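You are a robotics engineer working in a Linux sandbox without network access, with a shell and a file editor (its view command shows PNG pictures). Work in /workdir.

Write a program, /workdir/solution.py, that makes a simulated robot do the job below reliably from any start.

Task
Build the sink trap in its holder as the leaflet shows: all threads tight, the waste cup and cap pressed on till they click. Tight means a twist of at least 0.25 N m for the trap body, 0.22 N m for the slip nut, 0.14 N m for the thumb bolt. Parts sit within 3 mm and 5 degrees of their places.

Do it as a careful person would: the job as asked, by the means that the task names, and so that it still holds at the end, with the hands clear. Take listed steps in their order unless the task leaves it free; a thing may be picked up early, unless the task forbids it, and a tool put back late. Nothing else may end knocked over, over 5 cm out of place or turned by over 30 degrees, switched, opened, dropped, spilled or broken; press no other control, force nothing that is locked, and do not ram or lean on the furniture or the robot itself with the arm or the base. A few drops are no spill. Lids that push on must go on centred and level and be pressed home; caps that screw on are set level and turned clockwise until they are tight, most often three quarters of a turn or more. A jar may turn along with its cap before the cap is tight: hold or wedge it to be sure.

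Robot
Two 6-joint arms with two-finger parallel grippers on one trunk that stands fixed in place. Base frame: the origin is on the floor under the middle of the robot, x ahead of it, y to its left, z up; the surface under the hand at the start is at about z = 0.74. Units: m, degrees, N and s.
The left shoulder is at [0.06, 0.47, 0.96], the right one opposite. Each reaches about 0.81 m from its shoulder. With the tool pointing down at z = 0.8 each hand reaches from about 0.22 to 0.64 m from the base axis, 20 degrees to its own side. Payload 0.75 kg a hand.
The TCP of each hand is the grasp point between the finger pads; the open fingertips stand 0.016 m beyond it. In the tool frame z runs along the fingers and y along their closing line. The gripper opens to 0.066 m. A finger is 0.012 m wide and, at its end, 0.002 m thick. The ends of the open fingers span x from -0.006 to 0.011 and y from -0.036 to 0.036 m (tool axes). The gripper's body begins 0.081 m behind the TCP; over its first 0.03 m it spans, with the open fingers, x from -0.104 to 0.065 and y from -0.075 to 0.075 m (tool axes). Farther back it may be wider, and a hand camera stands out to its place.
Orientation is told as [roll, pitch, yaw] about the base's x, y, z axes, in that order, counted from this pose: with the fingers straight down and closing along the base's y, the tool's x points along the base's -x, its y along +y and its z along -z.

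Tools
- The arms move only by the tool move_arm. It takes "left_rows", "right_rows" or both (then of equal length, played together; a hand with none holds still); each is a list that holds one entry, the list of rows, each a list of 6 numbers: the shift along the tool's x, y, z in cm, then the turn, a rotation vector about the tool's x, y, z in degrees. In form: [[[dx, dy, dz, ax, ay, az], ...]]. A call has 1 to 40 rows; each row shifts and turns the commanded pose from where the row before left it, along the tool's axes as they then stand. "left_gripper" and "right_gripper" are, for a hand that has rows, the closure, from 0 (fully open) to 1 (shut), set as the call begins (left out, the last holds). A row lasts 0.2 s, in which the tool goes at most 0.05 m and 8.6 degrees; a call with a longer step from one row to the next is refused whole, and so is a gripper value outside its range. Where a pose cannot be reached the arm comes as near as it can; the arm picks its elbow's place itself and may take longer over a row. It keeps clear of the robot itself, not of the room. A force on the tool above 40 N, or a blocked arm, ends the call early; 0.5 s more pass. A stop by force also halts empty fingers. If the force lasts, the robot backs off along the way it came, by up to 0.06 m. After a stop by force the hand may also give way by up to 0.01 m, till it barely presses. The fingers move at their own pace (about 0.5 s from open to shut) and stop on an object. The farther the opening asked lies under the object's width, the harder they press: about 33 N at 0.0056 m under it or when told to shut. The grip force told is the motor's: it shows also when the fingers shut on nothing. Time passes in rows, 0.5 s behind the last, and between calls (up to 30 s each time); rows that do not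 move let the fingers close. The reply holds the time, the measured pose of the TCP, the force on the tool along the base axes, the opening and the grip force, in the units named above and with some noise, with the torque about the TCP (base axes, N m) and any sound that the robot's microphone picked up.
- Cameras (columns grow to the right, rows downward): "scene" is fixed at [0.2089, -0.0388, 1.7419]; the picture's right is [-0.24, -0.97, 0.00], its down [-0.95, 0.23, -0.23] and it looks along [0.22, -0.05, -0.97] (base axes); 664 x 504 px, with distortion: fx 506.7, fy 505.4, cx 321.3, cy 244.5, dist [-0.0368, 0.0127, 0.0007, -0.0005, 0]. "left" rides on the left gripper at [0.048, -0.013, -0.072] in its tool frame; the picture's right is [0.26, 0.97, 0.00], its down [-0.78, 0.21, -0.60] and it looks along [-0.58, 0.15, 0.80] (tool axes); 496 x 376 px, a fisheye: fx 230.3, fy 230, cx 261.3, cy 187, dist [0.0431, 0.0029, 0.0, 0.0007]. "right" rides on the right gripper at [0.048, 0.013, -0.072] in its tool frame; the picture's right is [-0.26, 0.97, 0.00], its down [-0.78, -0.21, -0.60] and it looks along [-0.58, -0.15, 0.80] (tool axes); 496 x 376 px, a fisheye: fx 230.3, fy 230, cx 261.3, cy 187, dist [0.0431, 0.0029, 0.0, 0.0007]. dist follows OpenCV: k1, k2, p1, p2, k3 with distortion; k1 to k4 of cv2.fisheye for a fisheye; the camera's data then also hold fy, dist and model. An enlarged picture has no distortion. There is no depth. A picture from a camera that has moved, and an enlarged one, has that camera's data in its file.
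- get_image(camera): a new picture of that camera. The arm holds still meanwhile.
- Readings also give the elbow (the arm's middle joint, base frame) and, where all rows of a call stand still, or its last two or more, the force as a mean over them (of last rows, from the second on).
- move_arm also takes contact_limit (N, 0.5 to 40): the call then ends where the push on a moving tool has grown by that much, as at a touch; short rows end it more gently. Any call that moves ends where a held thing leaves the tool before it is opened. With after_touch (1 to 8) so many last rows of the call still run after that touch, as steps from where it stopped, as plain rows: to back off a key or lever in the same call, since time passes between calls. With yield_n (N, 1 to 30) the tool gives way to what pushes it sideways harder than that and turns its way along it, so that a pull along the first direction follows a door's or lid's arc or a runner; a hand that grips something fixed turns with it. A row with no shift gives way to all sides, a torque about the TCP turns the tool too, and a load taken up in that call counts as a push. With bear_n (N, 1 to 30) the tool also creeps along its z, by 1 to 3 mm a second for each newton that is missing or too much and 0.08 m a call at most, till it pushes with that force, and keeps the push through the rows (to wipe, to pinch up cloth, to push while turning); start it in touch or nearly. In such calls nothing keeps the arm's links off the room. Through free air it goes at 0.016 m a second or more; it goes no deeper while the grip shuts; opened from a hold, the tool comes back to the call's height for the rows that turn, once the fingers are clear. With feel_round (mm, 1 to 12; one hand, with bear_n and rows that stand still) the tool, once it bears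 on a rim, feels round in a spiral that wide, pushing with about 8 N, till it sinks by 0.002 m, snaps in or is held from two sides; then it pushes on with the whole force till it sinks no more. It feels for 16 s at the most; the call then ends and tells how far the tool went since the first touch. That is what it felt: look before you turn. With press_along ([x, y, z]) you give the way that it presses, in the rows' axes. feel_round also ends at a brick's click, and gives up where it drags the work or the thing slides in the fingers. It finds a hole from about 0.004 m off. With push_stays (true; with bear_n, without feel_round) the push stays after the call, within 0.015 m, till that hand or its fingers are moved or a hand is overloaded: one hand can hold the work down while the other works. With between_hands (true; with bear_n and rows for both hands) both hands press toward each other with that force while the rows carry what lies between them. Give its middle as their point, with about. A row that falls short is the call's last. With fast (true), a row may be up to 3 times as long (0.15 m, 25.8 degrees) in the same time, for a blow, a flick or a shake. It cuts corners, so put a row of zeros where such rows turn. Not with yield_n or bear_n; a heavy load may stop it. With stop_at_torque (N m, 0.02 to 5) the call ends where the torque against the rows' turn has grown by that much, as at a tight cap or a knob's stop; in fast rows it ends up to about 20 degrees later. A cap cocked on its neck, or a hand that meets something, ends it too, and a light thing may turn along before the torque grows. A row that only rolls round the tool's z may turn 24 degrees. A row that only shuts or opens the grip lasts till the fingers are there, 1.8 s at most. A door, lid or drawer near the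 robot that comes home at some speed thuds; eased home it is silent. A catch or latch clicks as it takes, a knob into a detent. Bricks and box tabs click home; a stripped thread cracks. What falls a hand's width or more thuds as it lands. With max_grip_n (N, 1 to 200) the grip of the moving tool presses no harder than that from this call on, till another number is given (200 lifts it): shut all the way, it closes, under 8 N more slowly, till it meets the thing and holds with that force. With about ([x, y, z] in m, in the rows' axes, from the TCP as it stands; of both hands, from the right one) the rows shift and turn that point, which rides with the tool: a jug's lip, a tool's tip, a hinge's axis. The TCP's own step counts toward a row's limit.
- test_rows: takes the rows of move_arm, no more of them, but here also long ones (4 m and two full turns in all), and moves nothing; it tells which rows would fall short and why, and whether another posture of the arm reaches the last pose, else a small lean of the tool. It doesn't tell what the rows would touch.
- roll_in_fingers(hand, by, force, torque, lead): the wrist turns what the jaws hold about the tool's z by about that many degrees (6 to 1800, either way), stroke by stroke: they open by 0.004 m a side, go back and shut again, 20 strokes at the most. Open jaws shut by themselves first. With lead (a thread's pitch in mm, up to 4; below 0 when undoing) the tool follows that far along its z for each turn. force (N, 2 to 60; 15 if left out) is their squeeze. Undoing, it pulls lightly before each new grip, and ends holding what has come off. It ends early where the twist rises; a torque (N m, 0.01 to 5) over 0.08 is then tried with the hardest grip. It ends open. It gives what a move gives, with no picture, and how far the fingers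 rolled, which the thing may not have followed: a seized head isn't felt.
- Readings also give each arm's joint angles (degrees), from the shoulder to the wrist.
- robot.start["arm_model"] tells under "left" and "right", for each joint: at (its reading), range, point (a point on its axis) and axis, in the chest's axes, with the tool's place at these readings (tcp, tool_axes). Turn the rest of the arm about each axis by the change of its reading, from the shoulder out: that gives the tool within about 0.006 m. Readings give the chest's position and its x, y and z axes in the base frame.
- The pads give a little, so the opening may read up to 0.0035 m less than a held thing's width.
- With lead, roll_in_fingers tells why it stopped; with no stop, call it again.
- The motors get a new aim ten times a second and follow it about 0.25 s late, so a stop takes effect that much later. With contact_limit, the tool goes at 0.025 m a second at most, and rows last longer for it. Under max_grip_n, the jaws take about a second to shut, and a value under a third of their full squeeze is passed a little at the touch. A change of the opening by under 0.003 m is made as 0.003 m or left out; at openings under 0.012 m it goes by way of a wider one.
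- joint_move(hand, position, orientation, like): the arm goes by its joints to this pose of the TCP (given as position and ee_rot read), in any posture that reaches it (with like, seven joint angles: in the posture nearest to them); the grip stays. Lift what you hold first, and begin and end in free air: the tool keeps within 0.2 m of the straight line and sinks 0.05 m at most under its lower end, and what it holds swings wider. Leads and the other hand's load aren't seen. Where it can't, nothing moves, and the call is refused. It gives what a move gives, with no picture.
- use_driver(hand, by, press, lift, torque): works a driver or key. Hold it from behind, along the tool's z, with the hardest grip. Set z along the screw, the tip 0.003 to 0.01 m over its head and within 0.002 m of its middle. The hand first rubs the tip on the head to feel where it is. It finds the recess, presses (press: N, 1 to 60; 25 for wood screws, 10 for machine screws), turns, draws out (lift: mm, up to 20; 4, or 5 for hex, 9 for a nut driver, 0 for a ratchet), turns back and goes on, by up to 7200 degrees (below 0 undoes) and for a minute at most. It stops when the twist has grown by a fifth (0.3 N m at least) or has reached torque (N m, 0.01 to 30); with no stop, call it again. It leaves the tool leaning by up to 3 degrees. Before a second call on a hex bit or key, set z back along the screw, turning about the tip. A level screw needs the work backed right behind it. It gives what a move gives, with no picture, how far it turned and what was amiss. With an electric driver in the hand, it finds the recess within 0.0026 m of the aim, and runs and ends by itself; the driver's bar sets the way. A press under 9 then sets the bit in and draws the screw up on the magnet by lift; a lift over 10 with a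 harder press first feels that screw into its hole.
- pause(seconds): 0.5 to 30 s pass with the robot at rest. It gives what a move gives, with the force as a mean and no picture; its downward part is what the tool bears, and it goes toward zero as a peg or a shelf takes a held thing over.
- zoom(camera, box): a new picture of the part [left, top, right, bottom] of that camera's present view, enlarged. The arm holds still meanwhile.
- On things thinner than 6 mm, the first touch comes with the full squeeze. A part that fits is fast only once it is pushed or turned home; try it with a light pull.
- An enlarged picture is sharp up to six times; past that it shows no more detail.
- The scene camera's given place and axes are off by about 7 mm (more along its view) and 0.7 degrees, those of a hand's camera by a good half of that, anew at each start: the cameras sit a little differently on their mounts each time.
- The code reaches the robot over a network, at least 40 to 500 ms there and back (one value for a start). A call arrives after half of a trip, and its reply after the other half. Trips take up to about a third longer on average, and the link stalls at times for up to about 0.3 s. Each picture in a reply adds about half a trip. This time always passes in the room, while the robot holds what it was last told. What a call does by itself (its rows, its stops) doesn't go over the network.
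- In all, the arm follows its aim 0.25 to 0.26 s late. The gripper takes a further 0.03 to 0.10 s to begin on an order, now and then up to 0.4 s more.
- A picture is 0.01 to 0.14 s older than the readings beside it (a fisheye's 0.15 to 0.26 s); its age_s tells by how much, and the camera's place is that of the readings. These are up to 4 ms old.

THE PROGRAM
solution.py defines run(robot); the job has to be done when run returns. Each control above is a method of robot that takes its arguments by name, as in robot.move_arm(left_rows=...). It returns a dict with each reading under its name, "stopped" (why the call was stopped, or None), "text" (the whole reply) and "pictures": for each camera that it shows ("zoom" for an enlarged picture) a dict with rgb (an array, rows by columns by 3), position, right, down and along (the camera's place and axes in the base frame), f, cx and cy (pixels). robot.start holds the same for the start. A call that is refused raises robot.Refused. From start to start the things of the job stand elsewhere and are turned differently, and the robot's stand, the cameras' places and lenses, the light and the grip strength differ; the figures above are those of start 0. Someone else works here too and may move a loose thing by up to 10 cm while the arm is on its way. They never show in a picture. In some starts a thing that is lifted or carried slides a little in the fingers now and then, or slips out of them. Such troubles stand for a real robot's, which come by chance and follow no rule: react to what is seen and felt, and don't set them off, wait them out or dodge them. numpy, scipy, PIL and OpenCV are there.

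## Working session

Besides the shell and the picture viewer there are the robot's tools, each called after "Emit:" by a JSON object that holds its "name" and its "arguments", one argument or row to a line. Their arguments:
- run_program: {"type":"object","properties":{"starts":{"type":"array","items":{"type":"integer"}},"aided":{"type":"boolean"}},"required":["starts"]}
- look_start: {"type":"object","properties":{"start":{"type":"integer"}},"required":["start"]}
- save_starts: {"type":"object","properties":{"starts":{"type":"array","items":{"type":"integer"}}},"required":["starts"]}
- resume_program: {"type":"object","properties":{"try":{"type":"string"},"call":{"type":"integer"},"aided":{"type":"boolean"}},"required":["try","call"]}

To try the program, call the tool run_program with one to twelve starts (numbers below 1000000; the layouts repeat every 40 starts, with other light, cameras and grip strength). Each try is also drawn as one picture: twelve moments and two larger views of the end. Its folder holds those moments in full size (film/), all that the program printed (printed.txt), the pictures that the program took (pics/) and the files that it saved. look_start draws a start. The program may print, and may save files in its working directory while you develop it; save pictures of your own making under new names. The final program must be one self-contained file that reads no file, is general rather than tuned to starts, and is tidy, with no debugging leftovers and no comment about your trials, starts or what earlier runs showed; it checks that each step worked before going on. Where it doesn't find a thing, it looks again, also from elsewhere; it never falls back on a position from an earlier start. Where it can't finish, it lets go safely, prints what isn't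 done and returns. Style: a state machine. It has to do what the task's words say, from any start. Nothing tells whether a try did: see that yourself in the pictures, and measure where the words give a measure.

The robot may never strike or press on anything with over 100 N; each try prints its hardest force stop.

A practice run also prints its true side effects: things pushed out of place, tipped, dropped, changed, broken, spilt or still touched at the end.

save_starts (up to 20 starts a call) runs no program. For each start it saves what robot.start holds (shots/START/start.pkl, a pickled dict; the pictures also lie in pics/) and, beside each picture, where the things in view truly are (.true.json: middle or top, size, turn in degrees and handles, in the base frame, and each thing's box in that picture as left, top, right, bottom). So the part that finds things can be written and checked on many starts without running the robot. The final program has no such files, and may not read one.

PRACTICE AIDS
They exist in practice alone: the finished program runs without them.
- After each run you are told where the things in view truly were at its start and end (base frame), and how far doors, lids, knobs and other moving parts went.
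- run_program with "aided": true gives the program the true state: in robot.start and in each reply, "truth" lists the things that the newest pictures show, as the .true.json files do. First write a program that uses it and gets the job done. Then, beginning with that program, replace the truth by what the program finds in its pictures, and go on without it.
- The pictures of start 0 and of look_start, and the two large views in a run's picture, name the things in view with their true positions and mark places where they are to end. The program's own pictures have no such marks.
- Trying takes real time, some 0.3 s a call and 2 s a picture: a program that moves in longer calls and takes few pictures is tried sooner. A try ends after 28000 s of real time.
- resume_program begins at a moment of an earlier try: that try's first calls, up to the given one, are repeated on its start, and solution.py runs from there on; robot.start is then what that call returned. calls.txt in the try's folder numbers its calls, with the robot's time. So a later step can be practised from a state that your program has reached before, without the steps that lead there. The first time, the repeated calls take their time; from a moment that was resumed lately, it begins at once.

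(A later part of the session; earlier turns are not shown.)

```bash
cd /workdir; cat src/d_arm.py src/e_parts.py
```

```text
# -------------------------------------------------------------------------------------------- arms

FULL_OPENING = 0.066
JOINT_STIFFNESS = np.array([145, 190, 270, 30, 130, 15])  # N m per radian of lag behind the aim
# Each joint lags behind its aim by: a bias, a share of its gravity torque, and friction the way it moves.
LAG_GUESS = DEG * np.array([(0, 0, 0.14), (-0.4, -0.125, 1.02), (-0.15, 0, 0.38),
                            (-0.05, -0.3, 0.17), (-0.1, -0.1, 0.14), (0, 0, 0.12)])
LAG_DOUBT = DEG * np.array([(0.15, 0, 0.02), (0.3, 0.03, 0.05), (0.2, 0.03, 0.04),
                            (0.2, 0.3, 0.03), (0.2, 0.2, 0.03), (0.2, 0, 0.03)])
LAG_NOISE = DEG * np.array([0.08, 0.13, 0.2, 0.25, 0.15, 0.3])
# The hand is off from its readings by: joint offsets, a twist of the whole scene, and a local rest.
SCENE_PIVOT = np.array([0.5, -0.05, BOARD_TOP])
OFFSET_DOUBT = np.r_[DEG * np.array([1, 1.5, 2, 3, 2.5, 2.5]), DEG * np.array([0.1, 0.1, 0.6]),
                     MM * np.array([10, 10, 2]), [0.4 * DEG] * 3, [1.5 * MM] * 3]
HAND_BOX = (70, 0, 450, 260)
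FINGER_BOX = (130, 80, 390, 300)


class Link:
    """The calls to the robot, with its newest readings and the sounds that it reported."""

    def __init__(self, robot):
        self.robot, self.readings, self.sounds = robot, robot.start, []

    def call(self, control, **arguments):
        try:
            reply = getattr(self.robot, control)(**arguments)
        except self.robot.Refused as refusal:
            raise Setback(f"{control} was refused: {refusal}") from None
        if "left_position" in reply:
            self.readings = reply
        self.sounds += [line for line in reply["text"].splitlines() if line.startswith("heard")]
        return reply

    def zoom(self, camera, box):
        return View.of(self.call("zoom", camera=camera, box=[float(edge) for edge in box])["pictures"]["zoom"])


class Arm:
    """One soft arm. It learns how far its joints lag, and from pictures where its hand truly is."""

    def __init__(self, link, side):
        self.link, self.side = link, side
        self.aim = self.joints
        self.lag_model = LAG_GUESS.copy()
        self.lag_spread = np.array([np.diag(doubt ** 2) for doubt in LAG_DOUBT])
        self.offsets = np.zeros(18)
        self.offset_spread = np.diag(OFFSET_DOUBT ** 2)
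        self.last_seen_at = self.joints
        self.mount = inverse(self.told_pose) @ View.of(link.robot.start["pictures"][side]).pose
        self.calibrated = self.has_bearings = False
        self.load = None  # the Thing in the hand, with its pose in the tool frame

    # What the readings say

    def reading(self, name):
        return self.link.readings[f"{self.side}_{name}"]

    @property
    def width(self):
        return self.reading("width")

    @property
    def told_pose(self):
        roll, pitch, yaw = np.radians(self.reading("ee_rot"))
        return shift(*self.reading("position")) @ rz(yaw) @ ry(pitch) @ rx(roll) @ POINTING_DOWN

    @property
    def joints(self):
        """The joint readings, with the digits that rounding took restored from the told pose."""
        coarse = np.radians(np.delete(self.reading("joint angles"), 2)) * JOINT_SIGNS[self.side]
        rest = np.nan_to_num(wrap(backward(self.side, self.told_pose) - coarse))
        return coarse + np.clip(rest, -0.06 * DEG, 0.06 * DEG)

    @property
    def twist_felt(self):
        """The torque on the hand about the upright through its pad."""
        arm = self.told_pose[:3, :3] @ PAD
        return (self.reading("ft_torque") - np.cross(arm, self.reading("ft_force")))[2]

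    # Where the hand truly is

    def corrections(self):
        """The joint offsets, the turn and the shift that the true tool has beyond them."""
        joints, scene, local = self.offsets.reshape(3, 6)
        return joints, twisted(np.eye(4), scene, SCENE_PIVOT), twisted(np.eye(4), local * (1, 1, 1, 0, 0, 0)), local[3:]

    def tool_at(self, readings):
        """The tool's true poses at these joint readings."""
        joints, scene, turn, move = self.corrections()
        poses = forward(self.side, readings + joints)
        poses[..., :3, :3] = turn[:3, :3] @ poses[..., :3, :3]
        poses[..., :3, 3] += move
        return scene @ poses

    @property
    def tool(self):
        return self.tool_at(self.joints)

    @property
    def pad(self):
        return apply(self.tool, PAD)

    def solve(self, tools):
        """The joint readings at which the tool truly has these poses."""
        joints, scene, turn, move = self.corrections()
        poses = inverse(scene) @ tools
        poses[..., :3, :3] = turn[:3, :3].T @ poses[..., :3, :3]
        poses[..., :3, 3] -= move
        return backward(self.side, poses) - joints

    def camera_doubt(self):
        """How the camera's pose hangs on the offsets, whose spread grows with the way since the last look."""
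        way = abs(self.joints - self.last_seen_at)
        self.last_seen_at = self.joints
        drift = np.r_[(0.006 * way) ** 2, np.zeros(6), OFFSET_DOUBT[12:] ** 2 * min(1.0, 0.05 + way.sum() / 2)]
        self.offset_spread += np.diag(drift)
        eye = (self.tool @ self.mount)[:3, 3]
        slopes = np.c_[jacobian(self.side, self.joints + self.offsets[:6], eye),
                       lever(eye - SCENE_PIVOT), lever(eye - self.tool[:3, 3])]
        return slopes, slopes @ self.offset_spread @ slopes.T

    def correct(self, camera, spread, slopes, doubt):
        """Kalman update with the camera pose that a picture gave and the spread that it left."""
        gain = self.offset_spread @ slopes.T @ inverse(doubt)
        self.offsets += gain @ twist_between(self.tool @ self.mount, camera)
        self.offset_spread -= gain @ (doubt - spread) @ gain.T
        self.offsets[12:] += twist_between(self.tool, camera @ inverse(self.mount))

    def lose_bearings(self):
        self.offset_spread += np.diag(OFFSET_DOUBT ** 2) / 4
        self.has_bearings = False

    def calibrate(self):
        """Finds out how the camera sits on the hand, by the open fingers in its picture."""
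        mount = finger_mount(self.link.zoom(self.side, FINGER_BOX), self.mount, self.width)
        if mount is not None:
            self.mount, self.calibrated = mount, True

    def picture(self):
        view = self.link.zoom(self.side, HAND_BOX)
        view.pose = self.tool @ self.mount
        return view

    def gripper(self):
        return Thing("gripper", gripper_shape(self.width), self.tool)

    def carried(self):
        return Thing(self.load.name, self.load.shape, self.tool @ self.load.pose)

    def balls(self, joints, width, loaded=False):
        """Centres and radii of the balls that stand in for the arm at these joint readings."""
        riding = hand_balls(width)
        if loaded and self.load:
            skin = apply(self.load.pose, self.load.shape.skin[::5])
            riding = np.vstack([riding, np.c_[skin, np.zeros(len(skin))]])
        links = link_balls(self.side, joints)
        centres = np.concatenate([apply(self.tool_at(joints), riding[:, :3]), links], -2)
        return centres, np.r_[riding[:, 3], np.full(links.shape[-2], LINK_RADIUS)]

    def body(self, joints=None):
        return Thing("arm", Balls(*self.balls(self.joints if joints is None else joints, self.width)), np.eye(4))

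    # Motion

    def lag_terms(self, joints, ways):
        return np.stack(np.broadcast_arrays(1.0, gravity_torques(self.side, joints), ways), -1)

    def aim_for(self, joints, ways=0.0):
        """What to command so that the joints come to these angles, moving the given ways."""
        return joints + (self.lag_terms(joints, ways) * self.lag_model).sum(-1)

    def learn_lag(self, terms, lag, usable):
        for j in np.flatnonzero(usable):
            spread = self.lag_spread[j]
            variance = terms[j] @ spread @ terms[j] + LAG_NOISE[j] ** 2
            gain, limit = spread @ terms[j] / variance, 2 * np.sqrt(variance)
            self.lag_model[j] += gain * np.clip(lag[j] - terms[j] @ self.lag_model[j], -limit, limit)
            spread -= np.outer(gain, terms[j] @ spread)

    def jump(self, joints):
        """Goes by the robot's own joint move, after which its commanded pose is known again."""
        aim = self.aim_for(joints)
        pose = forward(self.side, aim)
        turn = pose @ POINTING_DOWN
        angles = np.arctan2(turn[2, 1], turn[2, 2]), -np.arcsin(turn[2, 0]), np.arctan2(turn[1, 0], turn[0, 0])
        self.aim = self.aim_for(self.joints)
        reply = self.link.call(
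            "joint_move", hand=self.side, position=pose[:3, 3].tolist(), orientation=np.degrees(angles).tolist(),
            like=np.insert(np.degrees(aim * JOINT_SIGNS[self.side]), 2, 0).tolist())
        if reply["stopped"]:
            self.aim = self.aim_for(self.joints)
            raise Setback(f"the {self.side} arm was stopped: {reply['stopped']}")
        self.aim = aim

    def rows_through(self, aims):
        poses = forward(self.side, np.vstack([self.aim, aims]))
        steps = inverse(poses[:-1]) @ poses[1:]
        return np.array([twist_between(np.eye(4), step) for step in steps])[:, (3, 4, 5, 0, 1, 2)] * np.repeat(
            (100, 1 / DEG), 3)

    def send(self, aims, opening=None, force=None):
        """Commands joint aims, one row each unless a step is too long. Opening and force set the grip."""
        rows = self.rows_through(aims)
        counts = np.ceil(np.maximum(norm(rows[:, :3]) / 4.6, norm(rows[:, 3:]) / 8.25) + 1e-6).astype(int)
        knots = np.vstack([self.aim, aims])
        aims = np.vstack([np.linspace(a, b, count + 1)[1:] for a, b, count in zip(knots, knots[1:], counts)])
        options = {} if opening is None else {f"{self.side}_gripper": float(np.clip(1 - opening / FULL_OPENING, 0, 1))}
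        if force is not None:
            options["max_grip_n"] = force
        for first in range(0, len(aims), 40):
            batch = aims[first:first + 40]
            options[f"{self.side}_rows"] = [self.rows_through(batch).round(5).tolist()]
            reply = self.link.call("move_arm", **options)
            self.aim = batch[-1]
            if reply["stopped"] or "out of reach" in reply["text"]:
                self.jump(self.joints)
                raise Setback(f"the {self.side} arm was stopped: {reply['stopped'] or 'out of reach'}")

    def follow(self, path, free=True, wrench=None, **grip):
        """Runs along a joint path. A free move teaches the lag; a wrench is kept up all the way."""
        start = self.joints
        steps = np.diff(path, axis=0, prepend=start[None])
        if not (np.isfinite(path).all() and path[:, 4].min() > 9 * DEG and abs(steps).max() < 45 * DEG
                and abs(path[:, (3, 5)]).max() < 173 * DEG):
            raise Setback(f"the {self.side} arm cannot follow its path")
        ways, end = np.clip(steps / (0.05 * DEG), -1, 1), path[-1]
        aims = self.aim_for(path, ways)
        if wrench is None:
            self.send([*aims, aims[-1], aims[-1], self.aim_for(end)], **grip)
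        else:
            aims += [self.give_for(joints, wrench) for joints in path]
            self.send([*aims, aims[-1]], **grip)
        self.lag_spread[:, 0, 0] += (0.01 * DEG) ** 2 + (0.003 * (end - start)) ** 2
        if free and wrench is None:
            one_way = np.cumprod(steps[::-1] * ways[-1] > 0, 0)
            moved = (((self.joints - start) * ways[-1] > 0.03 * DEG) | (abs(end - self.joints) > 0.1 * DEG)
                     | (abs((steps[::-1] * one_way).sum(0)) > DEG))
            self.learn_lag(self.lag_terms(end, ways[-1]), aims[-1] - self.joints, moved & (abs(ways[-1]) == 1))

    def give_for(self, joints, wrench):
        """How much farther to aim so that the pad exerts this torque and force."""
        return jacobian(self.side, joints, apply(forward(self.side, joints), PAD)).T @ wrench / JOINT_STIFFNESS

    def travel(self, stops, **grip):
        """Goes in straight joint lines through the stops, easing in and out."""
        stops = np.vstack([self.joints, stops])
        marks = np.r_[0, np.cumsum(abs(np.diff(stops, axis=0)).max(1) + 1e-6)]
        count = int(marks[-1] / (5 * DEG)) + 3
        along = marks[-1] * (1 - np.cos(np.pi * np.arange(1, count + 1) / count)) / 2
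        along = np.union1d(along, marks[1:-1])
        self.follow(np.array([np.interp(along, marks, angles) for angles in stops.T]).T, **grip)

    def glide(self, goal, step=8 * MM, **options):
        """Moves the tool in a straight line."""
        start = self.tool
        twist = twist_between(start, goal)
        count = int(max(norm(twist[3:]) / step, norm(twist[:3]) / (4 * DEG))) + 1
        self.follow(self.solve(np.array([twisted(start, twist * (k + 1) / count) for k in range(count)])), **options)

    def miss(self, goal):
        """How far the pad or the load's foot is off; height counts half, and a turn counts at a finger's length."""
        point = self.load.pose[:3, 3] if self.load else PAD
        offset = apply(self.tool, point) - apply(goal, point)
        return max(norm(offset * (1, 1, 0.5)), norm(twist_between(self.tool, goal)[:3]) * 0.06)

    def settle(self, goal, tolerance, tries=5, **options):
        """Repeats a move until the sticking joints have come close enough."""
        for _ in range(tries):
            if self.miss(goal) < tolerance:
                break
            self.glide(goal, **options)

    def squeeze(self, opening, force=200, rows=4):
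        self.send([self.aim] * rows, opening=opening, force=force)

    def push_down(self, force, rows=3):
        """Presses straight down with about this force and keeps pressing."""
        aim = self.aim_for(self.joints) + self.give_for(self.joints, np.r_[0, 0, 0, -force * UP])
        self.send([*np.linspace(self.aim, aim, 4)[1:], *[aim] * rows])

    def let_go(self, opening):
        """Takes the push off and opens the fingers."""
        self.send([self.aim_for(self.joints)] * 3, opening=opening, force=200)


# ------------------------------------------------------------------------------------------- parts

FROM_THE_TOP = (8, 20, 28, 36, 44, 52, 60, 68)  # angles between the fingers and the part's axis
FROM_THE_SIDE = (80, 90, 100)
FROM_THE_FOOT = (112, 124, 136, 148)


@dataclass(frozen=True)
class Grip:
    """The pad's height on the part's axis, the width that the fingers read there, and how they may come."""
    height: float
    width: float
    pitches: tuple = FROM_THE_TOP
    aside: float = 0.0

    @property
    def opening(self):
        return min((self.width + (14 if self.aside else 18)) * MM, FULL_OPENING)

    def holds(self, width):
        return abs(width - self.width * MM) < min(3.5, 0.7 * self.width) * MM

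    def tool(self, heading, pitch, flip=0.0):
        """The tool's pose in the part's frame."""
        return rz(heading) @ shift(0, self.aside * MM, self.height * MM) @ hand_pose(0.0, pitch, flip)


@dataclass(eq=False)
class Part:
    """One step of the leaflet. Heights are those of the part's foot above the board."""
    name: str
    shape: Shape
    colour: str
    joining: str  # set down, dropped over a neck, pressed or screwed
    mouth: float  # where it first meets the trap on its way down
    entry: float  # how far down it goes without force
    seat: float  # where it ends
    grips: tuple
    sides: int = 0  # in how many turns about its axis it is alike; 0 if round
    reversible: bool = False
    lying: tuple = ()  # the rolls at which it can lie on its side
    stands: bool = True
    most_tilt: float = 7.0  # that it may seem to have in the trap
    turns: float = 0.0
    tight: float = 0.0  # N m
    steadied: bool = False  # whether the other hand must keep the part below from turning along
    poke: Grip = None  # how the fingertips stand on it to press it home without holding it

    @property
    def height(self):
        return self.shape.bounds[1][2]

    def middle(self, pose):
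        return pose @ shift(z=self.height / 2)

    def sits_right(self, pose, level):
        """For its pose on the trap's axis. A thin ring may hang on its way, since the next part takes it down."""
        x, y, z = apply(pose, self.height * UP) - self.height * UP
        highest = max(level + 2.5 * MM, (self.mouth - 2) * MM if self.height < 10 * MM else 0)
        return np.hypot(x, y) < 3 * MM and tilt_of(pose) < self.most_tilt * DEG and z < highest

    def rivals(self, pose):
        """Nearby poses that a fit may have missed: spun if the part is not round, leaning if it is flat."""
        if self.sides:
            steps = np.arange(1, 7 if self.sides > 1 else 4) * 7 * DEG
            return pose @ rz(np.c_[steps, -steps].ravel())
        ways = circle(6 if self.height < 18 * MM else 0)
        return self.middle(pose) @ rz(ways) @ ry(4 * DEG) @ rz(-ways) @ shift(z=-self.height / 2)

    def alike(self, pose):
        """The poses that cannot be told from this one."""
        spun = pose @ rz(circle(self.sides or 24))
        return np.vstack([spun, spun @ shift(z=self.height) @ rx(np.pi)]) if self.reversible else spun


WALL_GRIPS = (Grip(6, 2.4, aside=26.5), Grip(6, 2.4, aside=-26.5))
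STEPS = (
    Part("sediment cup", SEDIMENT_CUP, "pale", "set", 28, 10, 10,
         (Grip(52.2, 47), Grip(30, 55, FROM_THE_SIDE + FROM_THE_FOOT)), sides=4),
    Part("lower sealing ring", SEALING_RING, "black", "drop", 66, 67, 54, WALL_GRIPS, reversible=True),
    Part("trap body", TRAP_BODY, "pale", "screw", 66, 66, 58,
         (Grip(64.2, 38.5), Grip(5, 55.5, FROM_THE_SIDE + FROM_THE_FOOT)), sides=1,
         lying=(77, -77), turns=3.01, tight=0.25),
    Part("dip tube", DIP_TUBE, "pale", "set", 126, 91, 91,
         (Grip(82, 31), Grip(47.5, 31, FROM_THE_SIDE)), reversible=True, lying=(0,)),
    Part("red washer", RED_WASHER, "red", "set", 186, 126, 126, (Grip(7.5, 39),), reversible=True),
    Part("slip nut", SLIP_NUT, "pale", "screw", 186, 125, 117,
         (Grip(12.7, 47.6), Grip(7.3, 47.6, FROM_THE_FOOT)), turns=3.05, tight=0.22),
    Part("waste cup", WASTE_CUP, "pale", "press", 186, 175, 171.5,
         (Grip(30.7, 55.3), Grip(26, 55.3, FROM_THE_SIDE + FROM_THE_FOOT)), poke=Grip(44, 46.5)),
    Part("upper sealing ring", SEALING_RING, "black", "drop", 212.5, 213.5, 209.4, WALL_GRIPS,
         reversible=True, most_tilt=1.8),
    Part("waste strainer", STRAINER, "pale", "set", 212.5, 199, 199, (Grip(17.7, 58),), most_tilt=1.8),
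    Part("thumb bolt", THUMB_BOLT, "gold", "screw", 203, 194, 189.2,
         (Grip(36.7, 18.5), Grip(26, 18.5, FROM_THE_SIDE + FROM_THE_FOOT)),
         lying=(0,), stands=False, turns=4.75, tight=0.14, steadied=True),
    Part("waste cap", WASTE_CAP, "pale", "press", 231, 224, 222, (Grip(9.2, 41),), poke=Grip(19.5, 8)),
)
PARTS = {part.name: part for part in STEPS}


class World:
    """Where the board, the holder, the parts that are in the trap and the loose ones are believed to be."""

    def __init__(self):
        self.board = Thing("board", BOARD, np.eye(4))
        self.holder = Thing("holder", HOLDER, np.eye(4))
        self.leaflet = Thing("leaflet", LEAFLET, np.eye(4))
        self.trap = []
        self.levels = {}  # the height above the board of each part in the trap
        self.loose = {}
        self.steadied = False  # whether a hand holds the trap

    def fittings(self):
        return Thing("fittings", BOARD_FITTINGS, self.board.pose)

    def obstacles(self, but=()):
        things = [Thing("stand", ROBOT_STAND, np.eye(4)), self.leaflet, self.holder, *self.trap, *self.loose.values()]
        return [thing for thing in things if thing.name not in [other.name for other in but]]

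    def top_near(self, point):
        """The height of the highest thing under a hand that is at this point."""
        skins = [apply(thing.pose, thing.shape.skin) for thing in (*self.trap, *self.loose.values())]
        return max(skin[norm((skin - point)[:, :2]) < 50 * MM, 2].max(initial=BOARD_TOP + 10 * MM)
                   for skin in skins + [point[None] - UP])

    def ground_level(self, points, inset=0.0, fittings=True):
        """The height of what lies under each point: the table, the board, the holder or the board's fittings."""
        level = np.full(len(points), TABLE_TOP)
        for thing in [self.board, self.holder] + [self.fittings()] * fittings:
            x, y, _ = apply(inverse(thing.pose), points).T
            for (x0, x1), (y0, y1), (_, top) in thing.shape.boxes:
                over = (x > x0 + inset) & (x < x1 - inset) & (y > y0 + inset) & (y < y1 - inset)
                level[over] = np.maximum(level[over], BOARD_TOP + top)
        return level

    def rested(self, part, pose, level_within=4):
        """The pose made level if it nearly is, and lowered or raised till the part touches the ground."""
        middle = part.middle(pose)[:3, 3]
        if middle[2] > BOARD_TOP + 58 * MM:
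            return pose
        lean = tilt_of(pose) - np.round(tilt_of(pose) / (np.pi / 2)) * np.pi / 2
        if abs(lean) < level_within * DEG:
            pose = twisted(pose, np.r_[unit(np.cross(pose[:3, 2], UP)) * lean, 0, 0, 0], middle)
        skin = apply(pose, part.shape.skin)
        return raised(pose, (self.ground_level(skin, 0.5 * MM, fittings=part.joining == "drop") - skin[:, 2]).max())

    def axis(self, but=None):
        """The trap's axis at the board's level, as its highest rigid part gives it, turned like the holder."""
        rigid = [thing for thing in self.trap if PARTS[thing.name].height > 10 * MM and thing is not but]
        if not rigid:
            return self.holder.pose
        top = max(rigid, key=lambda thing: self.levels[thing.name] + PARTS[thing.name].height)
        return top.pose @ shift(z=-self.levels[top.name]) @ rz(yaw_of(self.holder.pose) - yaw_of(top.pose))

    def sort_rings(self):
        """Of two loose rings, the left one is to go in first."""
        rings = [thing for thing in self.loose.values() if thing.shape is SEALING_RING]
        if len(rings) == 2:
            right, left = sorted((ring.pose for ring in rings), key=lambda pose: pose[1, 3])
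            self.loose["lower sealing ring"].pose, self.loose["upper sealing ring"].pose = left, right

    def put_in_trap(self, part, level, yaw):
        self.take_from_trap(part)
        axis = self.axis()
        self.trap.append(Thing(part.name, part.shape, axis @ shift(z=level) @ rz(yaw - yaw_of(axis))))
        self.levels[part.name] = level

    def take_from_trap(self, part):
        self.trap = [thing for thing in self.trap if thing.name != part.name]

    def in_trap(self, part):
        return next((thing for thing in self.trap if thing.name == part.name), None)

    def straighten(self):
        """Stands the trap upright on its foot, as it does when left alone."""
        if self.trap and not self.steadied:
            foot = np.clip(apply(inverse(self.holder.pose), self.trap[0].pose[:3, 3]), -1.5 * MM, 1.5 * MM)
            x, y, _ = apply(self.holder.pose, foot)
            for thing in self.trap:
                thing.pose = shift(x, y, BOARD_TOP + self.levels[thing.name]) @ rz(yaw_of(thing.pose))
```

```bash
cd /workdir; cat src/f_seeing.py src/g_looking.py
```

```text
# ------------------------------------------------------------------------------------------ seeing

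WORK_AREA = np.array([(-0.26, -0.40), (0.22, 0.42)])  # corners about the holder's place on the board
SCENE_CAMERA_DOUBT = (0.45, (4.5, 4.5, 7))


def stitched_view(link, corners, resolution=0.6 * MM):
    """Enlarged pictures from the scene camera, joined into one view that covers the corners."""
    plain = View.of(link.robot.start["pictures"]["scene"])
    along = corners.mean(0) - plain.eye
    zoom = np.clip(norm(along) / resolution / plain.focal, 1, 5.5)
    right = unit(np.cross(along, np.cross(corners[1] - corners[0], along)))
    pose = shift(*plain.eye)
    pose[:3, :3] = np.c_[right, np.cross(unit(along), right), unit(along)]
    span = View(plain.rgb, zoom * plain.focal, (0, 0), pose).pixels(corners)
    width, height = np.minimum(np.ptp(span, axis=0), 2200).astype(int)
    view = View(np.zeros((height, width, 3), np.uint8), zoom * plain.focal, -span.min(0), pose)
    wanted = cv2.convexHull(plain.pixels(corners).astype(np.float32))
    first, last = np.maximum(wanted.min((0, 1)), 0), np.minimum(wanted.max((0, 1)), plain.size)
    size = plain.size / zoom
    counts = np.ceil((last - first) / (0.92 * size)).astype(int)
    deepest = np.zeros((height, width), np.uint8)
    for index in np.ndindex(*counts):
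        corner = np.clip(first + (last - first) * (np.array(index) + 0.5) / counts - size / 2, 0, plain.size - size)
        box = corner + size * np.array([(0, 0), (1, 0), (1, 1), (0, 1)])
        if cv2.intersectConvexConvex(wanted, box.astype(np.float32))[0] > 0.02 * size.prod():
            tile = link.zoom("scene", [*box[0], *box[2]])
            warp = partial(cv2.warpPerspective, M=view.projection @ inverse(tile.projection), dsize=(width, height))
            rows, columns = (np.minimum(np.arange(n), np.arange(n)[::-1]) for n in tile.rgb.shape[:2])
            depth = warp(np.minimum(np.minimum.outer(rows, columns), 255).astype(np.uint8))
            view.rgb[depth > deepest] = warp(tile.rgb, flags=cv2.INTER_CUBIC)[depth > deepest]
            deepest = np.maximum(deepest, depth)
    return view


def blue_board(view):
    """The board's rough pose, from the largest blue patch."""
    count, labels, stats, _ = cv2.connectedComponentsWithStats(view.masks["blue"].astype(np.uint8))
    if count < 2:
        raise Setback("the blue board is not in sight")
    patch = view.on_level(np.argwhere(labels == 1 + stats[1:, cv2.CC_STAT_AREA].argmax())[:, ::-1], BOARD_TOP)
    corners = cv2.boxPoints(cv2.minAreaRect(patch[:, :2].astype(np.float32))).astype(float)
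    x, y = min(corners[1] - corners[0], corners[2] - corners[1], key=norm)
    return shift(*corners.mean(0), BOARD_TOP) @ rz(np.arctan(y / x)) @ shift(x=-np.mean(BOARD_OUTLINE[:2]) * MM)


def best_fit(fits, enough, rating=Fit.quality):
    """The best of the fits; they are made one by one until one is good enough."""
    best = None
    for fit in fits:
        if best is None or rating(fit) > rating(best):
            best = fit
        if rating(best) > enough:
            break
    return best


def fit_alone(view, things, blockers, freedoms, starts=((0, 0),), scale=1.0):
    """Fits things in a view whose camera is known: where they are, then by coarse searches from the starts."""
    def fits():
        yield Fit(view, things, blockers, freedoms).refine()
        for start in starts:
            fit = Fit(view, things, blockers, freedoms)
            fit.state[0, 3:5] = start
            fit.hunt(0, rounds=6, spacing=9, scale=scale)
            yield fit.refine()
    return best_fit(fits(), SURE_FIT)


def grid(xs, ys):
    """All pairs, those nearest to the origin first."""
    pairs = np.stack(np.meshgrid(xs, ys), -1).reshape(-1, 2)
    return pairs[np.argsort(norm(pairs), kind="stable")]


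def locate_board(view, world, anew):
    """Fits the board in a scene view, and mends the view's camera pose by it. Once found, the board stays put."""
    freedoms = [Freedom.within([world.board], view.pose, *SCENE_CAMERA_DOUBT),
                Freedom.within([world.board], world.board.pose, (0, 0, 2), (10, 10, 0))]

    def fits():
        for _ in range(4):
            fit = Fit(view, [world.board], [], freedoms)
            for k, scale in ((1, 1.0), (0, 1.2), (1, 0.2), (0, 0.4)):
                fit.hunt(k, rounds=5, spacing=20, scale=scale)
            yield fit.refine().refine()

    fit = best_fit(fits(), GOOD_FIT)
    if fit.quality() < FAIR_FIT:
        raise Setback("the board's outline is not clear")
    seen = fit.placed(world.board)
    if anew:
        world.board.pose = world.holder.pose = fit.placed(world.board, slice(1, None))
    view.pose = world.board.pose @ inverse(seen) @ view.pose


def locate_holder(view, world):
    """Fits the holder, and moves what stands in it along."""
    world.straighten()
    holder = world.holder
    fit = fit_alone(view, [holder], world.trap, [Freedom.within([holder], holder.pose, (0, 0, 2), (4, 4, 0))])
    if fit.quality() < GOOD_FIT:
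        anywhere = Freedom.within([holder, *world.trap], holder.pose, (0, 0, 25), (40, 40, 0))
        fit = best_fit([fit, fit_alone(view, [holder], world.trap, [anywhere], grid(*[range(-3, 4)] * 2), 0.6)], 1)
    if fit.quality() < FAIR_FIT:
        raise Setback("the holder is not in sight")
    motion = fit.motion(holder)
    for thing in (holder, *world.trap):
        thing.pose = motion @ thing.pose


def locate_leaflet(view, world):
    """Fits the leaflet that leans behind the board; unseen, it is taken to be right at the board's edge."""
    world.leaflet.pose = world.board.pose @ LEAFLET_PLACE
    behind = Freedom.within([world.leaflet], shift(*world.leaflet.pose[:3, 3]), (0.3, 1, 8), (25, 25, 1))
    fit = fit_alone(view, [world.leaflet], [], [behind], grid([0], range(-5, 6)), 0.7)
    world.leaflet.pose = fit.placed(world.leaflet) if fit.quality() > FAIR_FIT else shift(-0.03) @ world.leaflet.pose


def rest_turns(part, any_way):
    """The orientations in which a part is usually found, or all in which it can rest."""
    count = 32 if part.height > 60 * MM else 16
    yaws = rz(circle(count))
    turns = list(yaws[:count // part.sides:2] if part.sides else yaws[:1]) if part.stands or any_way else []
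    if part.height < 25 * MM and (part.joining != "drop" or any_way):
        turns += list(rz(circle(6)) @ ry(17 * DEG))
    if any_way and not part.reversible:
        turns += [turn @ rx(np.pi) for turn in turns]
    for roll in part.lying or ((0,) if any_way and part.height > 15 * MM else ()):
        for lean in (90, 106, 78) if any_way or part.height > 60 * MM else (90,):
            distinct = count // 2 if part.reversible else count
            turns += list(yaws[:distinct] @ ry(lean * DEG) @ rz(roll * DEG))
    return grounded(part, turns)


def grounded(part, turns):
    """Poses of the part, turned in these ways, with its middle over the origin and its lowest point at 0."""
    centred = np.array(turns) @ shift(z=-part.height / 2)
    return raised(centred, -apply(centred, part.shape.skin)[..., 2].min(1))


def free_spots(view, world, part, area, blockers):
    """Points on the ground in an area where the view shows edges and the part's colour, and nothing known."""
    pixel = norm(apply(world.board.pose, np.r_[area.mean(0), 0]) - view.eye) / view.focal
    window = int(norm(np.subtract(*part.shape.bounds)) / pixel)
    busy, tinted = (cv2.blur(image.astype(np.float32), (window, window))
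                    for image in (view.edge_map[0], view.masks[part.colour]))
    spots = np.mgrid[area[0, 0]:area[1, 0]:4 * pixel, area[0, 1]:area[1, 1]:4 * pixel].reshape(2, -1).T
    spots = apply(world.board.pose, np.c_[spots, np.zeros(len(spots))])
    spots[:, 2] = world.ground_level(spots, fittings=False)
    middles = spots + UP * min(part.height / 2, 25 * MM)
    seen = view.pixels(middles)
    places = view.index(seen)
    likely = np.flatnonzero(view.shows(seen, window / 4) & (busy.take(places, mode="clip") > 1.2 / window)
                            & (tinted.take(places, mode="clip") > 0.04))
    likely = likely[~hidden(middles[likely], view.eye, blockers)]
    likely = likely[(clearance(spots[likely] + 8 * MM * UP, 0, solids(world)) > 0)
                    & (norm(spots[likely] - world.holder.pose[:3, 3]) > 40 * MM)]
    return spots[likely], places[likely], pixel


def scan(view, world, part, area, blockers, any_way):
    """Slides the part's outline over an area of the table; gives the likeliest poses, the best first."""
    spots, places, pixel = free_spots(view, world, part, area, blockers)
    size = max(0.115 * pixel * view.focal, 30 * MM)
    cells = np.floor((spots[:, :2] - spots[:, :2].min(0, initial=1)) / size) @ (1, 1000)
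    turns, found = rest_turns(part, any_way), []
    for cell in np.unique(cells):
        members, moves = spots[cells == cell], places[cells == cell]
        middle = np.argmin(norm(members - members.mean(0)))
        for turn in turns:
            pose = shift(*members[middle]) @ turn
            points, tangents, _ = outline(view, [Thing(part.name, part.shape, pose)], [], 8 * MM / pixel)
            edges, core = (view.index(view.pixels(p))[:, None] + (moves - moves[middle])
                           for p in (points, apply(pose, part.shape.core[::2])))
            score = view.closeness(edges, view.normals(points, tangents), 7) - 0.4 * len(points)
            score[view.masks[part.colour].take(core, mode="clip").mean(0) < 0.35] = 0
            for _ in range(2):
                best = score.argmax()
                if score[best] > 0:
                    found.append((score[best], shift(*members[best]) @ turn))
                score[(abs(members - members[best]) < 25 * MM).all(1)] = 0
    return [pose for _, pose in sorted(found, key=lambda entry: -entry[0])]


def fit_loose(view, world, part, pose, blockers):
    """Fits a loose part from a rough pose; gives evidence, quality and pose.

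    A level rest is believed sooner than a leaning one, above all where there is no step to lean on.
    """
    thing, found = Thing(part.name, part.shape, pose), [(0.0, 0.0, pose)]
    for lean, starts, belief in ((8, [(0, 0)], 0.0), (6, [], 0.93), (0.7, [], 1.0)):
        thing.pose = world.rested(part, thing.pose, level_within=4 if lean > 1 else 35)
        fit = fit_alone(view, [thing], blockers, part_freedoms(thing, lean, 2.5), starts)
        thing.pose = fit.placed(thing)
        if fit.quality() < POOR_FIT:
            break
        if lean > 1 and np.ptp(world.ground_level(apply(thing.pose, part.shape.skin))) < MM:
            belief *= 0.8
        if shows_colour(view, part, thing.pose, blockers):
            found.append((belief * fit.evidence(), fit.quality(), thing.pose))
    return max(found, key=itemgetter(0))


def shows_colour(view, part, pose, blockers):
    """Whether most of the part is in sight, and has its colour there."""
    core = apply(pose, part.shape.core)
    seen = core[view.shows(view.pixels(core)) & ~hidden(core, view.eye, blockers)]
    return len(seen) > 0.4 * len(core) and view.masks[part.colour].take(view.index(view.pixels(seen))).mean() > 0.45


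def part_freedoms(thing, lean, slide, rise=None):
    """A part may lean, turn, slide and rise a little (degrees and millimetres), and spin about its own axis."""
    middle = PARTS[thing.name].middle(thing.pose)
    return [Freedom.within([thing], shift(*middle[:3, 3]), (lean, lean, 7), (slide, slide, rise or 0.6 + lean / 10)),
            Freedom.within([thing], middle, (0, 0, 6), 0)]


def solids(world):
    """The known parts, as far as they keep another one from being there or from being seen."""
    return [Thing(thing.name, thing.shape.filled, thing.pose) for thing in (*world.loose.values(), *world.trap)]


def is_new(view, world, part, pose):
    """Whether a part in this pose would be neither within nor behind the known ones."""
    core = apply(pose, part.shape.core)
    return np.mean(clearance(core, 0, solids(world)) < 0) < 0.2 and hidden(core, view.eye, solids(world)).mean() < 0.55


def find_part(view, world, part, area, blockers, any_way):
    """The quality and the pose of the best fit of a part in an area, apart from all that is known."""
    blockers = [world.leaflet, world.holder, *blockers, *solids(world)]
    tried, best = [], (0.0, 0.0, None)
    for pose in scan(view, world, part, area, blockers, any_way):
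        middle = part.middle(pose)[:3, 3]
        if sum(norm(middle - other) < 20 * MM for other in tried) < 2 + 2 * any_way:
            tried.append(middle)
            found = fit_loose(view, world, part, pose, blockers)
            if found[0] > best[0] and is_new(view, world, part, found[2]):
                best = found
        if len(tried) == 8 + 6 * any_way or (len(tried) > 3 and best[1] > SURE_FIT):
            break
    return best[1:]


def find_parts(view, world, parts, area, blockers=()):
    """Notes the parts that a view shows as loose. The clearest fits have the first choice of a place."""
    for any_way, bar in [(False, SURE_FIT)] * (len(parts) > 1) + [(False, GOOD_FIT + 0.04), (True, FAIR_FIT + 0.1)]:
        missing = [part for part in parts if part.name not in world.loose]
        found = [(*find_part(view, world, part, area, blockers, any_way), part) for part in missing]
        for quality, pose, part in sorted(found, key=lambda entry: (entry[2].shape is WASTE_CAP, -entry[0])):
            if quality > bar and is_new(view, world, part, pose):
                world.loose[part.name] = Thing(part.name, part.shape, pose)


def clearance(points, radii, things, enough=40 * MM):
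    """For each ball (or point) the gap to the nearest of the things; wider gaps count as `enough`."""
    flat, radii = points.reshape(-1, 3), np.broadcast_to(radii, points.shape[:-1]).ravel()
    gaps = np.full(len(flat), enough)
    for thing in things:
        local, (low, high) = apply(inverse(thing.pose), flat), thing.shape.bounds
        x, y, z = np.maximum(low - local, local - high).T
        near = np.flatnonzero(np.maximum(np.maximum(x, y), z) - radii < gaps)
        gaps[near] = np.minimum(gaps[near], thing.shape.distance(local[near]) - radii[near])
    return gaps.reshape(points.shape[:-1])




# ----------------------------------------------------------------------------- the hand's own view

def look(view, arm, other_arm, world, focus=None, doubt=()):
    """Finds the hand camera against the board and all on it, and fits the focus within its doubt.

    Gives the fit, which tells how well each thing showed.
    """
    world.straighten()
    slopes, camera_doubt = arm.camera_doubt()
    standing = [world.holder, *world.trap]
    loose = [thing for thing in world.loose.values() if thing is focus or view.shows(view.pixels(thing.pose[:3, 3]))]
    things = [world.board, *standing, *loose]
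    blockers = [arm.gripper(), other_arm.gripper()] + ([arm.carried()] if arm.load else [])
    freedoms = [Freedom(things, view.eye, np.linalg.cholesky(camera_doubt)),
                Freedom.within(standing, world.holder.pose, (0, 0, 0.3), (0.5, 0.5, 0))]
    for swaying, play in ((world.trap, 0.7), (world.trap[3:], 0.2)):
        if swaying:
            freedoms.append(Freedom.within(swaying, swaying[0].pose, (0.4, 0.4, 2), (play, play, 0.3)))
    freedoms += [part_freedoms(thing, 3, 2.5)[0] for thing in loose if thing is not focus]
    if focus:
        freedoms += part_freedoms(focus, *doubt)

    def fits():
        for scale in (1.0, 1.0, 1.6, 2.5):
            fit = Fit(view, things, blockers, freedoms)
            fit.hunt(0, scale=scale)
            if focus:
                fit.hunt(len(freedoms) - 2, rounds=5, spacing=8, scale=scale)
            yield fit.refine()

    fit = best_fit(fits(), GOOD_FIT, lambda one: (one.quality() + one.quality([focus] if focus else None)) / 2)
    if max(fit.quality(), fit.quality([thing for thing in things if thing is not focus])) < FAIR_FIT:
        if len(fit.owners) < 60 and not focus:
            return fit
        arm.lose_bearings()
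        raise Setback(f"the {arm.side} hand's camera does not see what it should")
    root = freedoms[0].root
    camera = inverse(fit.motion(world.board)) @ view.pose
    arm.correct(camera, root @ fit.spread[:6, :6] @ root.T, slopes, camera_doubt)
    view.pose = arm.tool @ arm.mount
    found = [focus] if fit.quality([focus]) > FAIR_FIT else []
    for thing, pose in [(thing, fit.placed(thing, slice(1, None))) for thing in standing + found]:
        thing.pose = pose
    for thing in found:
        thing.pose = best_rival(view, thing, blockers + [other for other in standing + loose if other is not thing])
    arm.has_bearings = True
    return fit


def best_rival(view, thing, blockers):
    """The thing's pose, or a rival of it that fits clearly better."""
    guesses = [Thing(thing.name, thing.shape, pose) for pose in (thing.pose, *PARTS[thing.name].rivals(thing.pose))]
    fits = [Fit(view, [guess], blockers, part_freedoms(guess, 1, 0.7)).refine() for guess in guesses]
    best = np.argmax([fit.evidence() - 0.5 * k - 3 * (k > 0) for k, fit in enumerate(fits)])
    return fits[best].placed(guesses[best]) if best else thing.pose


def fit_load(view, arm, world):
    """Finds how the part sits in the fingers, in which it may have slid or swung. Gives the fit's quality."""
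    carried, blockers = arm.carried(), [arm.gripper(), *world.trap]
    spin = part_freedoms(carried, 0, 0)[1]

    def fits():
        for scale in (1, 2, 2, 4, 4):
            play = Freedom.within([carried], arm.tool @ shift(*PAD), (2, 4 * scale, 2), (1.5 * scale, 1, 1.5 * scale))
            fit = Fit(view, [carried], blockers, [play, spin])
            fit.hunt(0, rounds=4 + scale, spacing=7)
            yield fit.refine()

    def rating(fit):
        return fit.quality() - 0.005 * norm((fit.placed(carried) - carried.pose)[:3, 3]) / MM

    fit = best_fit(fits(), SURE_FIT, rating)
    if fit.quality() > FAIR_FIT:
        arm.load.pose = inverse(arm.tool) @ fit.placed(carried)
    return fit.quality()
```

```bash
cd /workdir; cat src/h_planning.py
```

```text
# ---------------------------------------------------------------------------------------- planning

STAND_OFF = 62 * MM
STEEPEST = 72 * DEG  # the most that a hand leans when it picks or places
LEEWAY = 3 * MM  # by which a part may sit deeper in the fingers than planned
STAGING_COST = 6.0  # of putting a part down to take it anew, in units of strain
OUTLET_TO_THE_FRONT = np.pi + 6 * DEG  # how the trap body starts on its thread to end as the leaflet shows


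@dataclass
class Pick:
    """How to take a part, and where to put it down first if it cannot go straight into the trap."""
    arm: Arm
    grip: Grip
    pose: np.ndarray  # of the part, among those that look alike
    tool: np.ndarray
    rest: np.ndarray
    cost: float


@dataclass
class Sweep:
    """How a hand holds a part in the trap, and over which headings it can turn it clockwise."""
    arm: Arm
    pitch: float
    flip: float
    start: float
    span: float
    cost: float


@cache
def grasps(part, grip):
    """The tool's poses in the part's frame, without those that differ only by the part's symmetry."""
    headings = circle(24)[:24 // part.sides] if part.sides else [0.0]
    return np.array([grip.tool(heading, pitch * DEG, flip)
                     for heading, pitch, flip in product(headings, grip.pitches, (0, np.pi))])


class Planner:
    """Chooses arms, grasps and paths by what they cost in strain and in closeness to other things."""

    def __init__(self, world, arms):
        self.world, self.arms = world, arms

    def crowding(self, centres, radii, near=(), others=(), margin=5 * MM):
        """The cost of coming close to things, infinite at a touch. Fingers may come near some of them."""
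        ground = self.world.ground_level(centres.reshape(-1, 3)).reshape(centres.shape[:-1])
        close = np.minimum(centres[..., 2] - radii - ground, clearance(centres, radii, near))
        apart = clearance(centres, radii, [*self.world.obstacles(but=near), *others], 4 * margin + 20 * MM)
        room = (np.minimum(apart, close + 5 * MM) / (margin + 0.4 * radii)).min(-1)
        touch = (np.minimum(apart, close) < 0.3 * radii - 0.5 * MM).any(-1)
        return np.where(touch, np.inf, 6 * np.maximum(1 - room, 0) ** 2)

    def costs(self, arm, tools, stand_offs, width, near=(), others=(), steepest=STEEPEST, margin=5 * MM):
        """The cost of bringing the tool to each pose from its stand-off; infinite where that cannot be."""
        pitch = np.pi - tilt_of(tools)
        costs, upright = np.full(pitch.shape, np.inf), pitch < steepest
        joints, before = arm.solve(tools[upright]), arm.solve(stand_offs[upright])
        effort = strain(joints) + strain(before) / 2 + ((pitch[upright] / steepest - 0.45) / 0.36) ** 2
        usable = (effort < 20) & (abs(joints - before).max(-1) < 60 * DEG)
        effort[usable] += self.crowding(*arm.balls(joints[usable], width), near, others, margin)
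        usable &= effort < 20
        effort[usable] += self.crowding(*arm.balls(before[usable], width), (), others, margin + 12 * MM) / 2
        costs[upright] = np.where(usable, effort, np.inf)
        return costs

    # Taking parts and bringing them in

    def resting_costs(self, arm, part, pose, tools, width):
        """For tool poses that hold the part where it rests outside the trap."""
        near = [Thing(part.name, part.shape, pose), *self.world.trap]
        return self.costs(arm, tools, backed(tools, STAND_OFF), width, near)

    def entering_costs(self, arm, part, held, width, leeway=0.0):
        """The part's spins on the trap's axis, and the cost of each with each way (columns) to hold it."""
        spins = circle(4) if part.sides == 4 else circle(24) + OUTLET_TO_THE_FRONT
        tools = (self.world.axis() @ shift(z=part.entry * MM + leeway) @ rz(spins))[:, None] @ held
        near = [*self.world.trap, Thing(part.name, part.shape, shift(z=-1))]
        costs = self.costs(arm, tools, raised(tools, (part.mouth + 30 - part.entry) * MM), width, near)
        costs += 1.5 * (tools[..., 2, 0] > 0)  # a camera on the high side sees little under the part
        if part.turns:
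            costs = 0.6 * costs + 0.2 * (np.roll(costs, 1, 0) + np.roll(costs, 2, 0))
        if part.sides == 1:
            costs[1:] += STAGING_COST + 3
        return spins, costs

    def rests(self, part):
        """Poses in which the part can be put down, on a few level spots with room around them."""
        spots = apply(self.world.board.pose, np.c_[grid(np.arange(-6, 3), np.arange(-12, 13)) * 0.03, np.zeros(225)])
        size = norm(np.subtract(*part.shape.bounds)) / 2
        around = np.vstack([rim(radius, 0, count=24)[0] for radius in np.linspace(0, size + 8 * MM, 6)])
        levels = self.world.ground_level((spots[:, None] + around).reshape(-1, 3)).reshape(len(spots), -1)
        spots[:, 2] = levels[:, 0]
        others = self.world.obstacles(but=[part])
        room = np.minimum(*(clearance(spots + height * UP, 0, others, 0.1) for height in (5 * MM, 40 * MM)))
        merit = np.where((np.ptp(levels, axis=1) < MM) & (room > size + 15 * MM), room - 0.15 * abs(spots[:, 1]), -1)
        turns = list(rz(circle(4 if part.sides == 1 else 1))) if part.stands else []
        for roll in part.lying:
            turns += list(rz(circle(8)[:4 if part.reversible else 8]) @ ry(np.pi / 2) @ rz(roll * DEG))
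        turns, rests = grounded(part, turns), []
        while merit.max() > -1 and len(rests) < 7 * len(turns):
            spot = spots[merit.argmax()]
            rests += list(shift(*spot) @ turns)
            merit[norm(spots - spot) < 0.13] = -1
        return rests

    def put_down(self, arm, part, wanted):
        """Where the arm can let go of its load: in the wanted rest, else in any, else a little above one."""
        def cheapest(rest):
            poses = part.alike(rest)
            costs = self.resting_costs(arm, part, rest, poses @ inverse(arm.load.pose), arm.width + 16 * MM)
            return costs.min(), poses[costs.argmin()]

        choices = [] if wanted is None else list(product([[wanted]], (0, LEEWAY)))
        for rests, height in choices + list(product([self.rests(part)], LEEWAY * np.array([0, 1, 3, 7]))):
            cost, pose = min([(np.inf, None)] + [cheapest(raised(rest, height)) for rest in rests], key=itemgetter(0))
            if np.isfinite(cost):
                return pose
        raise Setback("there is no place to put it down")

    def cost_of(self, part, pick, tool):
        """What a pick costs with the tool in this pose, now that the part has been seen from nearby."""
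        pose = self.world.loose[part.name].pose
        cost = self.resting_costs(pick.arm, part, pose, tool[None], pick.grip.opening)[0]
        if pick.rest is None:
            cost += self.entering_costs(pick.arm, part, inverse(pose) @ tool[None], pick.grip.width * MM)[1].min()
        return cost

    def pick(self, part, restlessness=0.0, stagings=0):
        """The cheapest way to take a loose part and get it into the trap; restlessness varies the choice."""
        hands = list(product(self.arms, part.grips))
        ways = [(arm, grip, held) for arm, grip in hands for held in grasps(part, grip)]

        def holding(pose):
            return np.hstack([self.resting_costs(arm, part, pose, part.alike(pose)[:, None] @ grasps(part, grip),
                                                 grip.opening) for arm, grip in hands])

        pose = self.world.loose[part.name].pose
        taking = holding(pose)
        taking += restlessness * RANDOM.random(taking.shape)
        ahead = np.hstack([self.entering_costs(arm, part, grasps(part, grip), grip.width * MM)[1].min(0)
                           for arm, grip in hands])
        detour, next_rests = STAGING_COST * (1 + stagings), [None] * len(ways)
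        rests = self.rests(part) if (taking + ahead).min() > detour + 1 else []
        resting = np.array([holding(rest).min(0) for rest in rests])
        for _ in range(2 if rests else 0):
            staged = detour + resting + (resting + ahead).min(1)[:, None]
            for way in np.flatnonzero(staged.min(0) < ahead):
                ahead[way], next_rests[way] = staged[:, way].min(), rests[staged[:, way].argmin()]
        alike, way = np.unravel_index(np.argmin(taking + ahead), taking.shape)
        if not np.isfinite(taking[alike, way] + ahead[way]):
            raise Setback("no hand can take it from where it lies")
        arm, grip, held = ways[way]
        turned = part.alike(pose)[alike]
        return Pick(arm, grip, spun_like(turned, pose), turned @ held, next_rests[way], taking[alike, way] + ahead[way])

    # Turning parts

    def sweep(self, arm, part, others=()):
        """The best pitch and range of headings for turning a part that is in the trap."""
        grip, sweeps = part.grips[0], []
        headings = circle(72)
        for pitch, flip in product(np.array(FROM_THE_TOP[:6]) * DEG, (0, np.pi)):
            tools = self.world.axis() @ shift(z=part.seat * MM) @ grip.tool(headings, pitch, flip)
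            costs = self.costs(arm, tools, backed(tools, STAND_OFF), grip.opening, self.world.trap, others)
            for steps in range(6, 25, 2):
                windows = np.array([np.roll(costs, step) for step in range(steps + 1)])
                total = (windows.max(0) + windows.mean(0)) / 2 + 3 * 24 / steps + 1.5 * (flip > 0)
                sweeps.append(Sweep(arm, pitch, flip, headings[total.argmin()], steps * 5 * DEG, total.min()))
        return min(sweeps, key=lambda sweep: sweep.cost)

    def steadying(self, part):
        """For turning a part with one hand while the other holds the waste cup: sweep, helper, helper's grasp."""
        cup = PARTS["waste cup"]
        held = cup.grips[1].tool(circle(36)[:, None], np.array([52, 60, 68, 80, 90]) * DEG).reshape(-1, 4, 4)
        held = shift(z=cup.seat * MM) @ np.vstack([held, held @ shift(*PAD) @ rz(np.pi) @ shift(*-PAD)])
        tools, plans = self.world.axis() @ held, []
        for arm, helper in permutations(self.arms):
            costs = self.costs(helper, tools, backed(tools, STAND_OFF), FULL_OPENING, self.world.trap,
                               steepest=150 * DEG)
            for k in np.argsort(costs)[:12:2]:
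                if np.isfinite(costs[k]):
                    sweep = self.sweep(arm, part, [helper.body(helper.solve(tools[k]))])
                    plans.append((costs[k] + sweep.cost, sweep, helper, held[k]))
        if not any(np.isfinite(plan[0]) for plan in plans):
            raise Setback("there is no room for both hands at the trap")
        return min(plans, key=itemgetter(0))[1:]

    # Getting about

    def viewpoint(self, point, distances, arms):
        """The arm and the tool pose from which a point is seen most easily."""
        aimed = shift(*point) @ hand_pose(circle(24)[:, None], np.array([8, 20, 32, 44]) * DEG)
        tools = np.vstack([backed(aimed, distance).reshape(-1, 4, 4) for distance in distances])
        costs = np.array([self.costs(arm, tools, tools, FULL_OPENING, margin=40 * MM) for arm in arms])
        costs += 8 * norm(tools[:, :3, 3] - point)
        if not np.isfinite(costs.min()):
            raise Setback("no hand can get a look at the place")
        which, best = np.unravel_index(costs.argmin(), costs.shape)
        return arms[which], tools[best]

    def way_out(self, arm):
        """Where the hand goes to get clear of the work: back along its fingers or else up; with a load, up."""
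        lowest = apply(arm.carried().pose, arm.load.shape.skin)[:, 2].min() if arm.load else arm.pad[2]
        lifted = raised(arm.tool, max(self.world.top_near(arm.pad) + 30 * MM - lowest, 10 * MM))
        ways = np.array([lifted] if arm.load else [backed(arm.tool, STAND_OFF), lifted, backed(arm.tool, 30 * MM)])
        others = [other.body() for other in self.arms if other is not arm]
        joints = arm.solve(ways)
        costs = np.minimum(strain(joints), 30) + np.where(np.isfinite(joints).all(1), 6 * np.arange(len(ways)), np.inf)
        costs += np.minimum(self.crowding(*arm.balls(np.nan_to_num(joints), arm.width), (), others), 60)
        return ways[costs.argmin()]

    def route(self, arm, goal):
        """Joint postures that lead the arm and its load clear of everything to the goal."""
        if not np.isfinite(goal).all():
            raise Setback(f"the {arm.side} arm cannot reach so far")
        others = [other.body() for other in self.arms if other is not arm]
        ends = [arm.joints, goal]
        vias = [arm.solve(raised(arm.tool_at(end), height)) for end in ends for height in (0.05, 0.12, 0.22)]
        vias += [np.r_[end[0], np.array([-20, 100, 0, 70, 0]) * DEG] for end in ends]
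        stops = ends + [via for via in vias if np.isfinite(strain(via))]

        def length(start, end):
            return norm((stops[end] - stops[start]) * (1, 1, 1, 0.4, 0.4, 0.4)) + 0.1

        @cache
        def risk(start, end):
            path = np.linspace(stops[start], stops[end], 2 + int(length(start, end) / (2.5 * DEG)))[1:]
            margin = (22 if arm.has_bearings else 45) * MM
            return self.crowding(*arm.balls(path, arm.width, loaded=True), (), others, margin).sum() / 4

        def total(measure, path):
            return sum(map(measure, path, path[1:]))

        paths = [(0, *between, 1) for count in range(4) for between in permutations(range(2, len(stops)), count)]
        least, best = np.inf, None
        for path in sorted(paths, key=partial(total, length)):
            if total(length, path) < least and total(length, path) + total(risk, path) < least:
                least, best = total(length, path) + total(risk, path), path
        if best is None:
            raise Setback(f"the {arm.side} arm finds no free way")
        return [stops[stop] for stop in best[1:]]


def parking(arm, eye):
    """The arm's resting posture beside the board, and the one that hides least from the scene camera."""
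    inward = -np.sign(SHOULDERS[arm.side][1])
    postures = [backward(arm.side, shift(0.40, -0.52 * inward, 1.02) @ hand_pose(0.0, 10 * DEG))]
    postures += [np.array([waist * inward, -25, 115, 0, 90, 0]) * DEG for waist in (0, -60, 80)]
    rays = unit(np.c_[grid(np.linspace(0.26, 0.66, 9), np.linspace(-0.48, 0.36, 18)), np.full(162, BOARD_TOP)] - eye)
    centres, radii = arm.balls(np.array(postures), FULL_OPENING)
    covered = (norm(np.cross((centres - eye)[:, :, None], rays)) < radii[:, None] + 10 * MM).any(1).sum(1)
    return postures[0], postures[np.argmin(covered + np.arange(len(postures)) * 1.5)]
```

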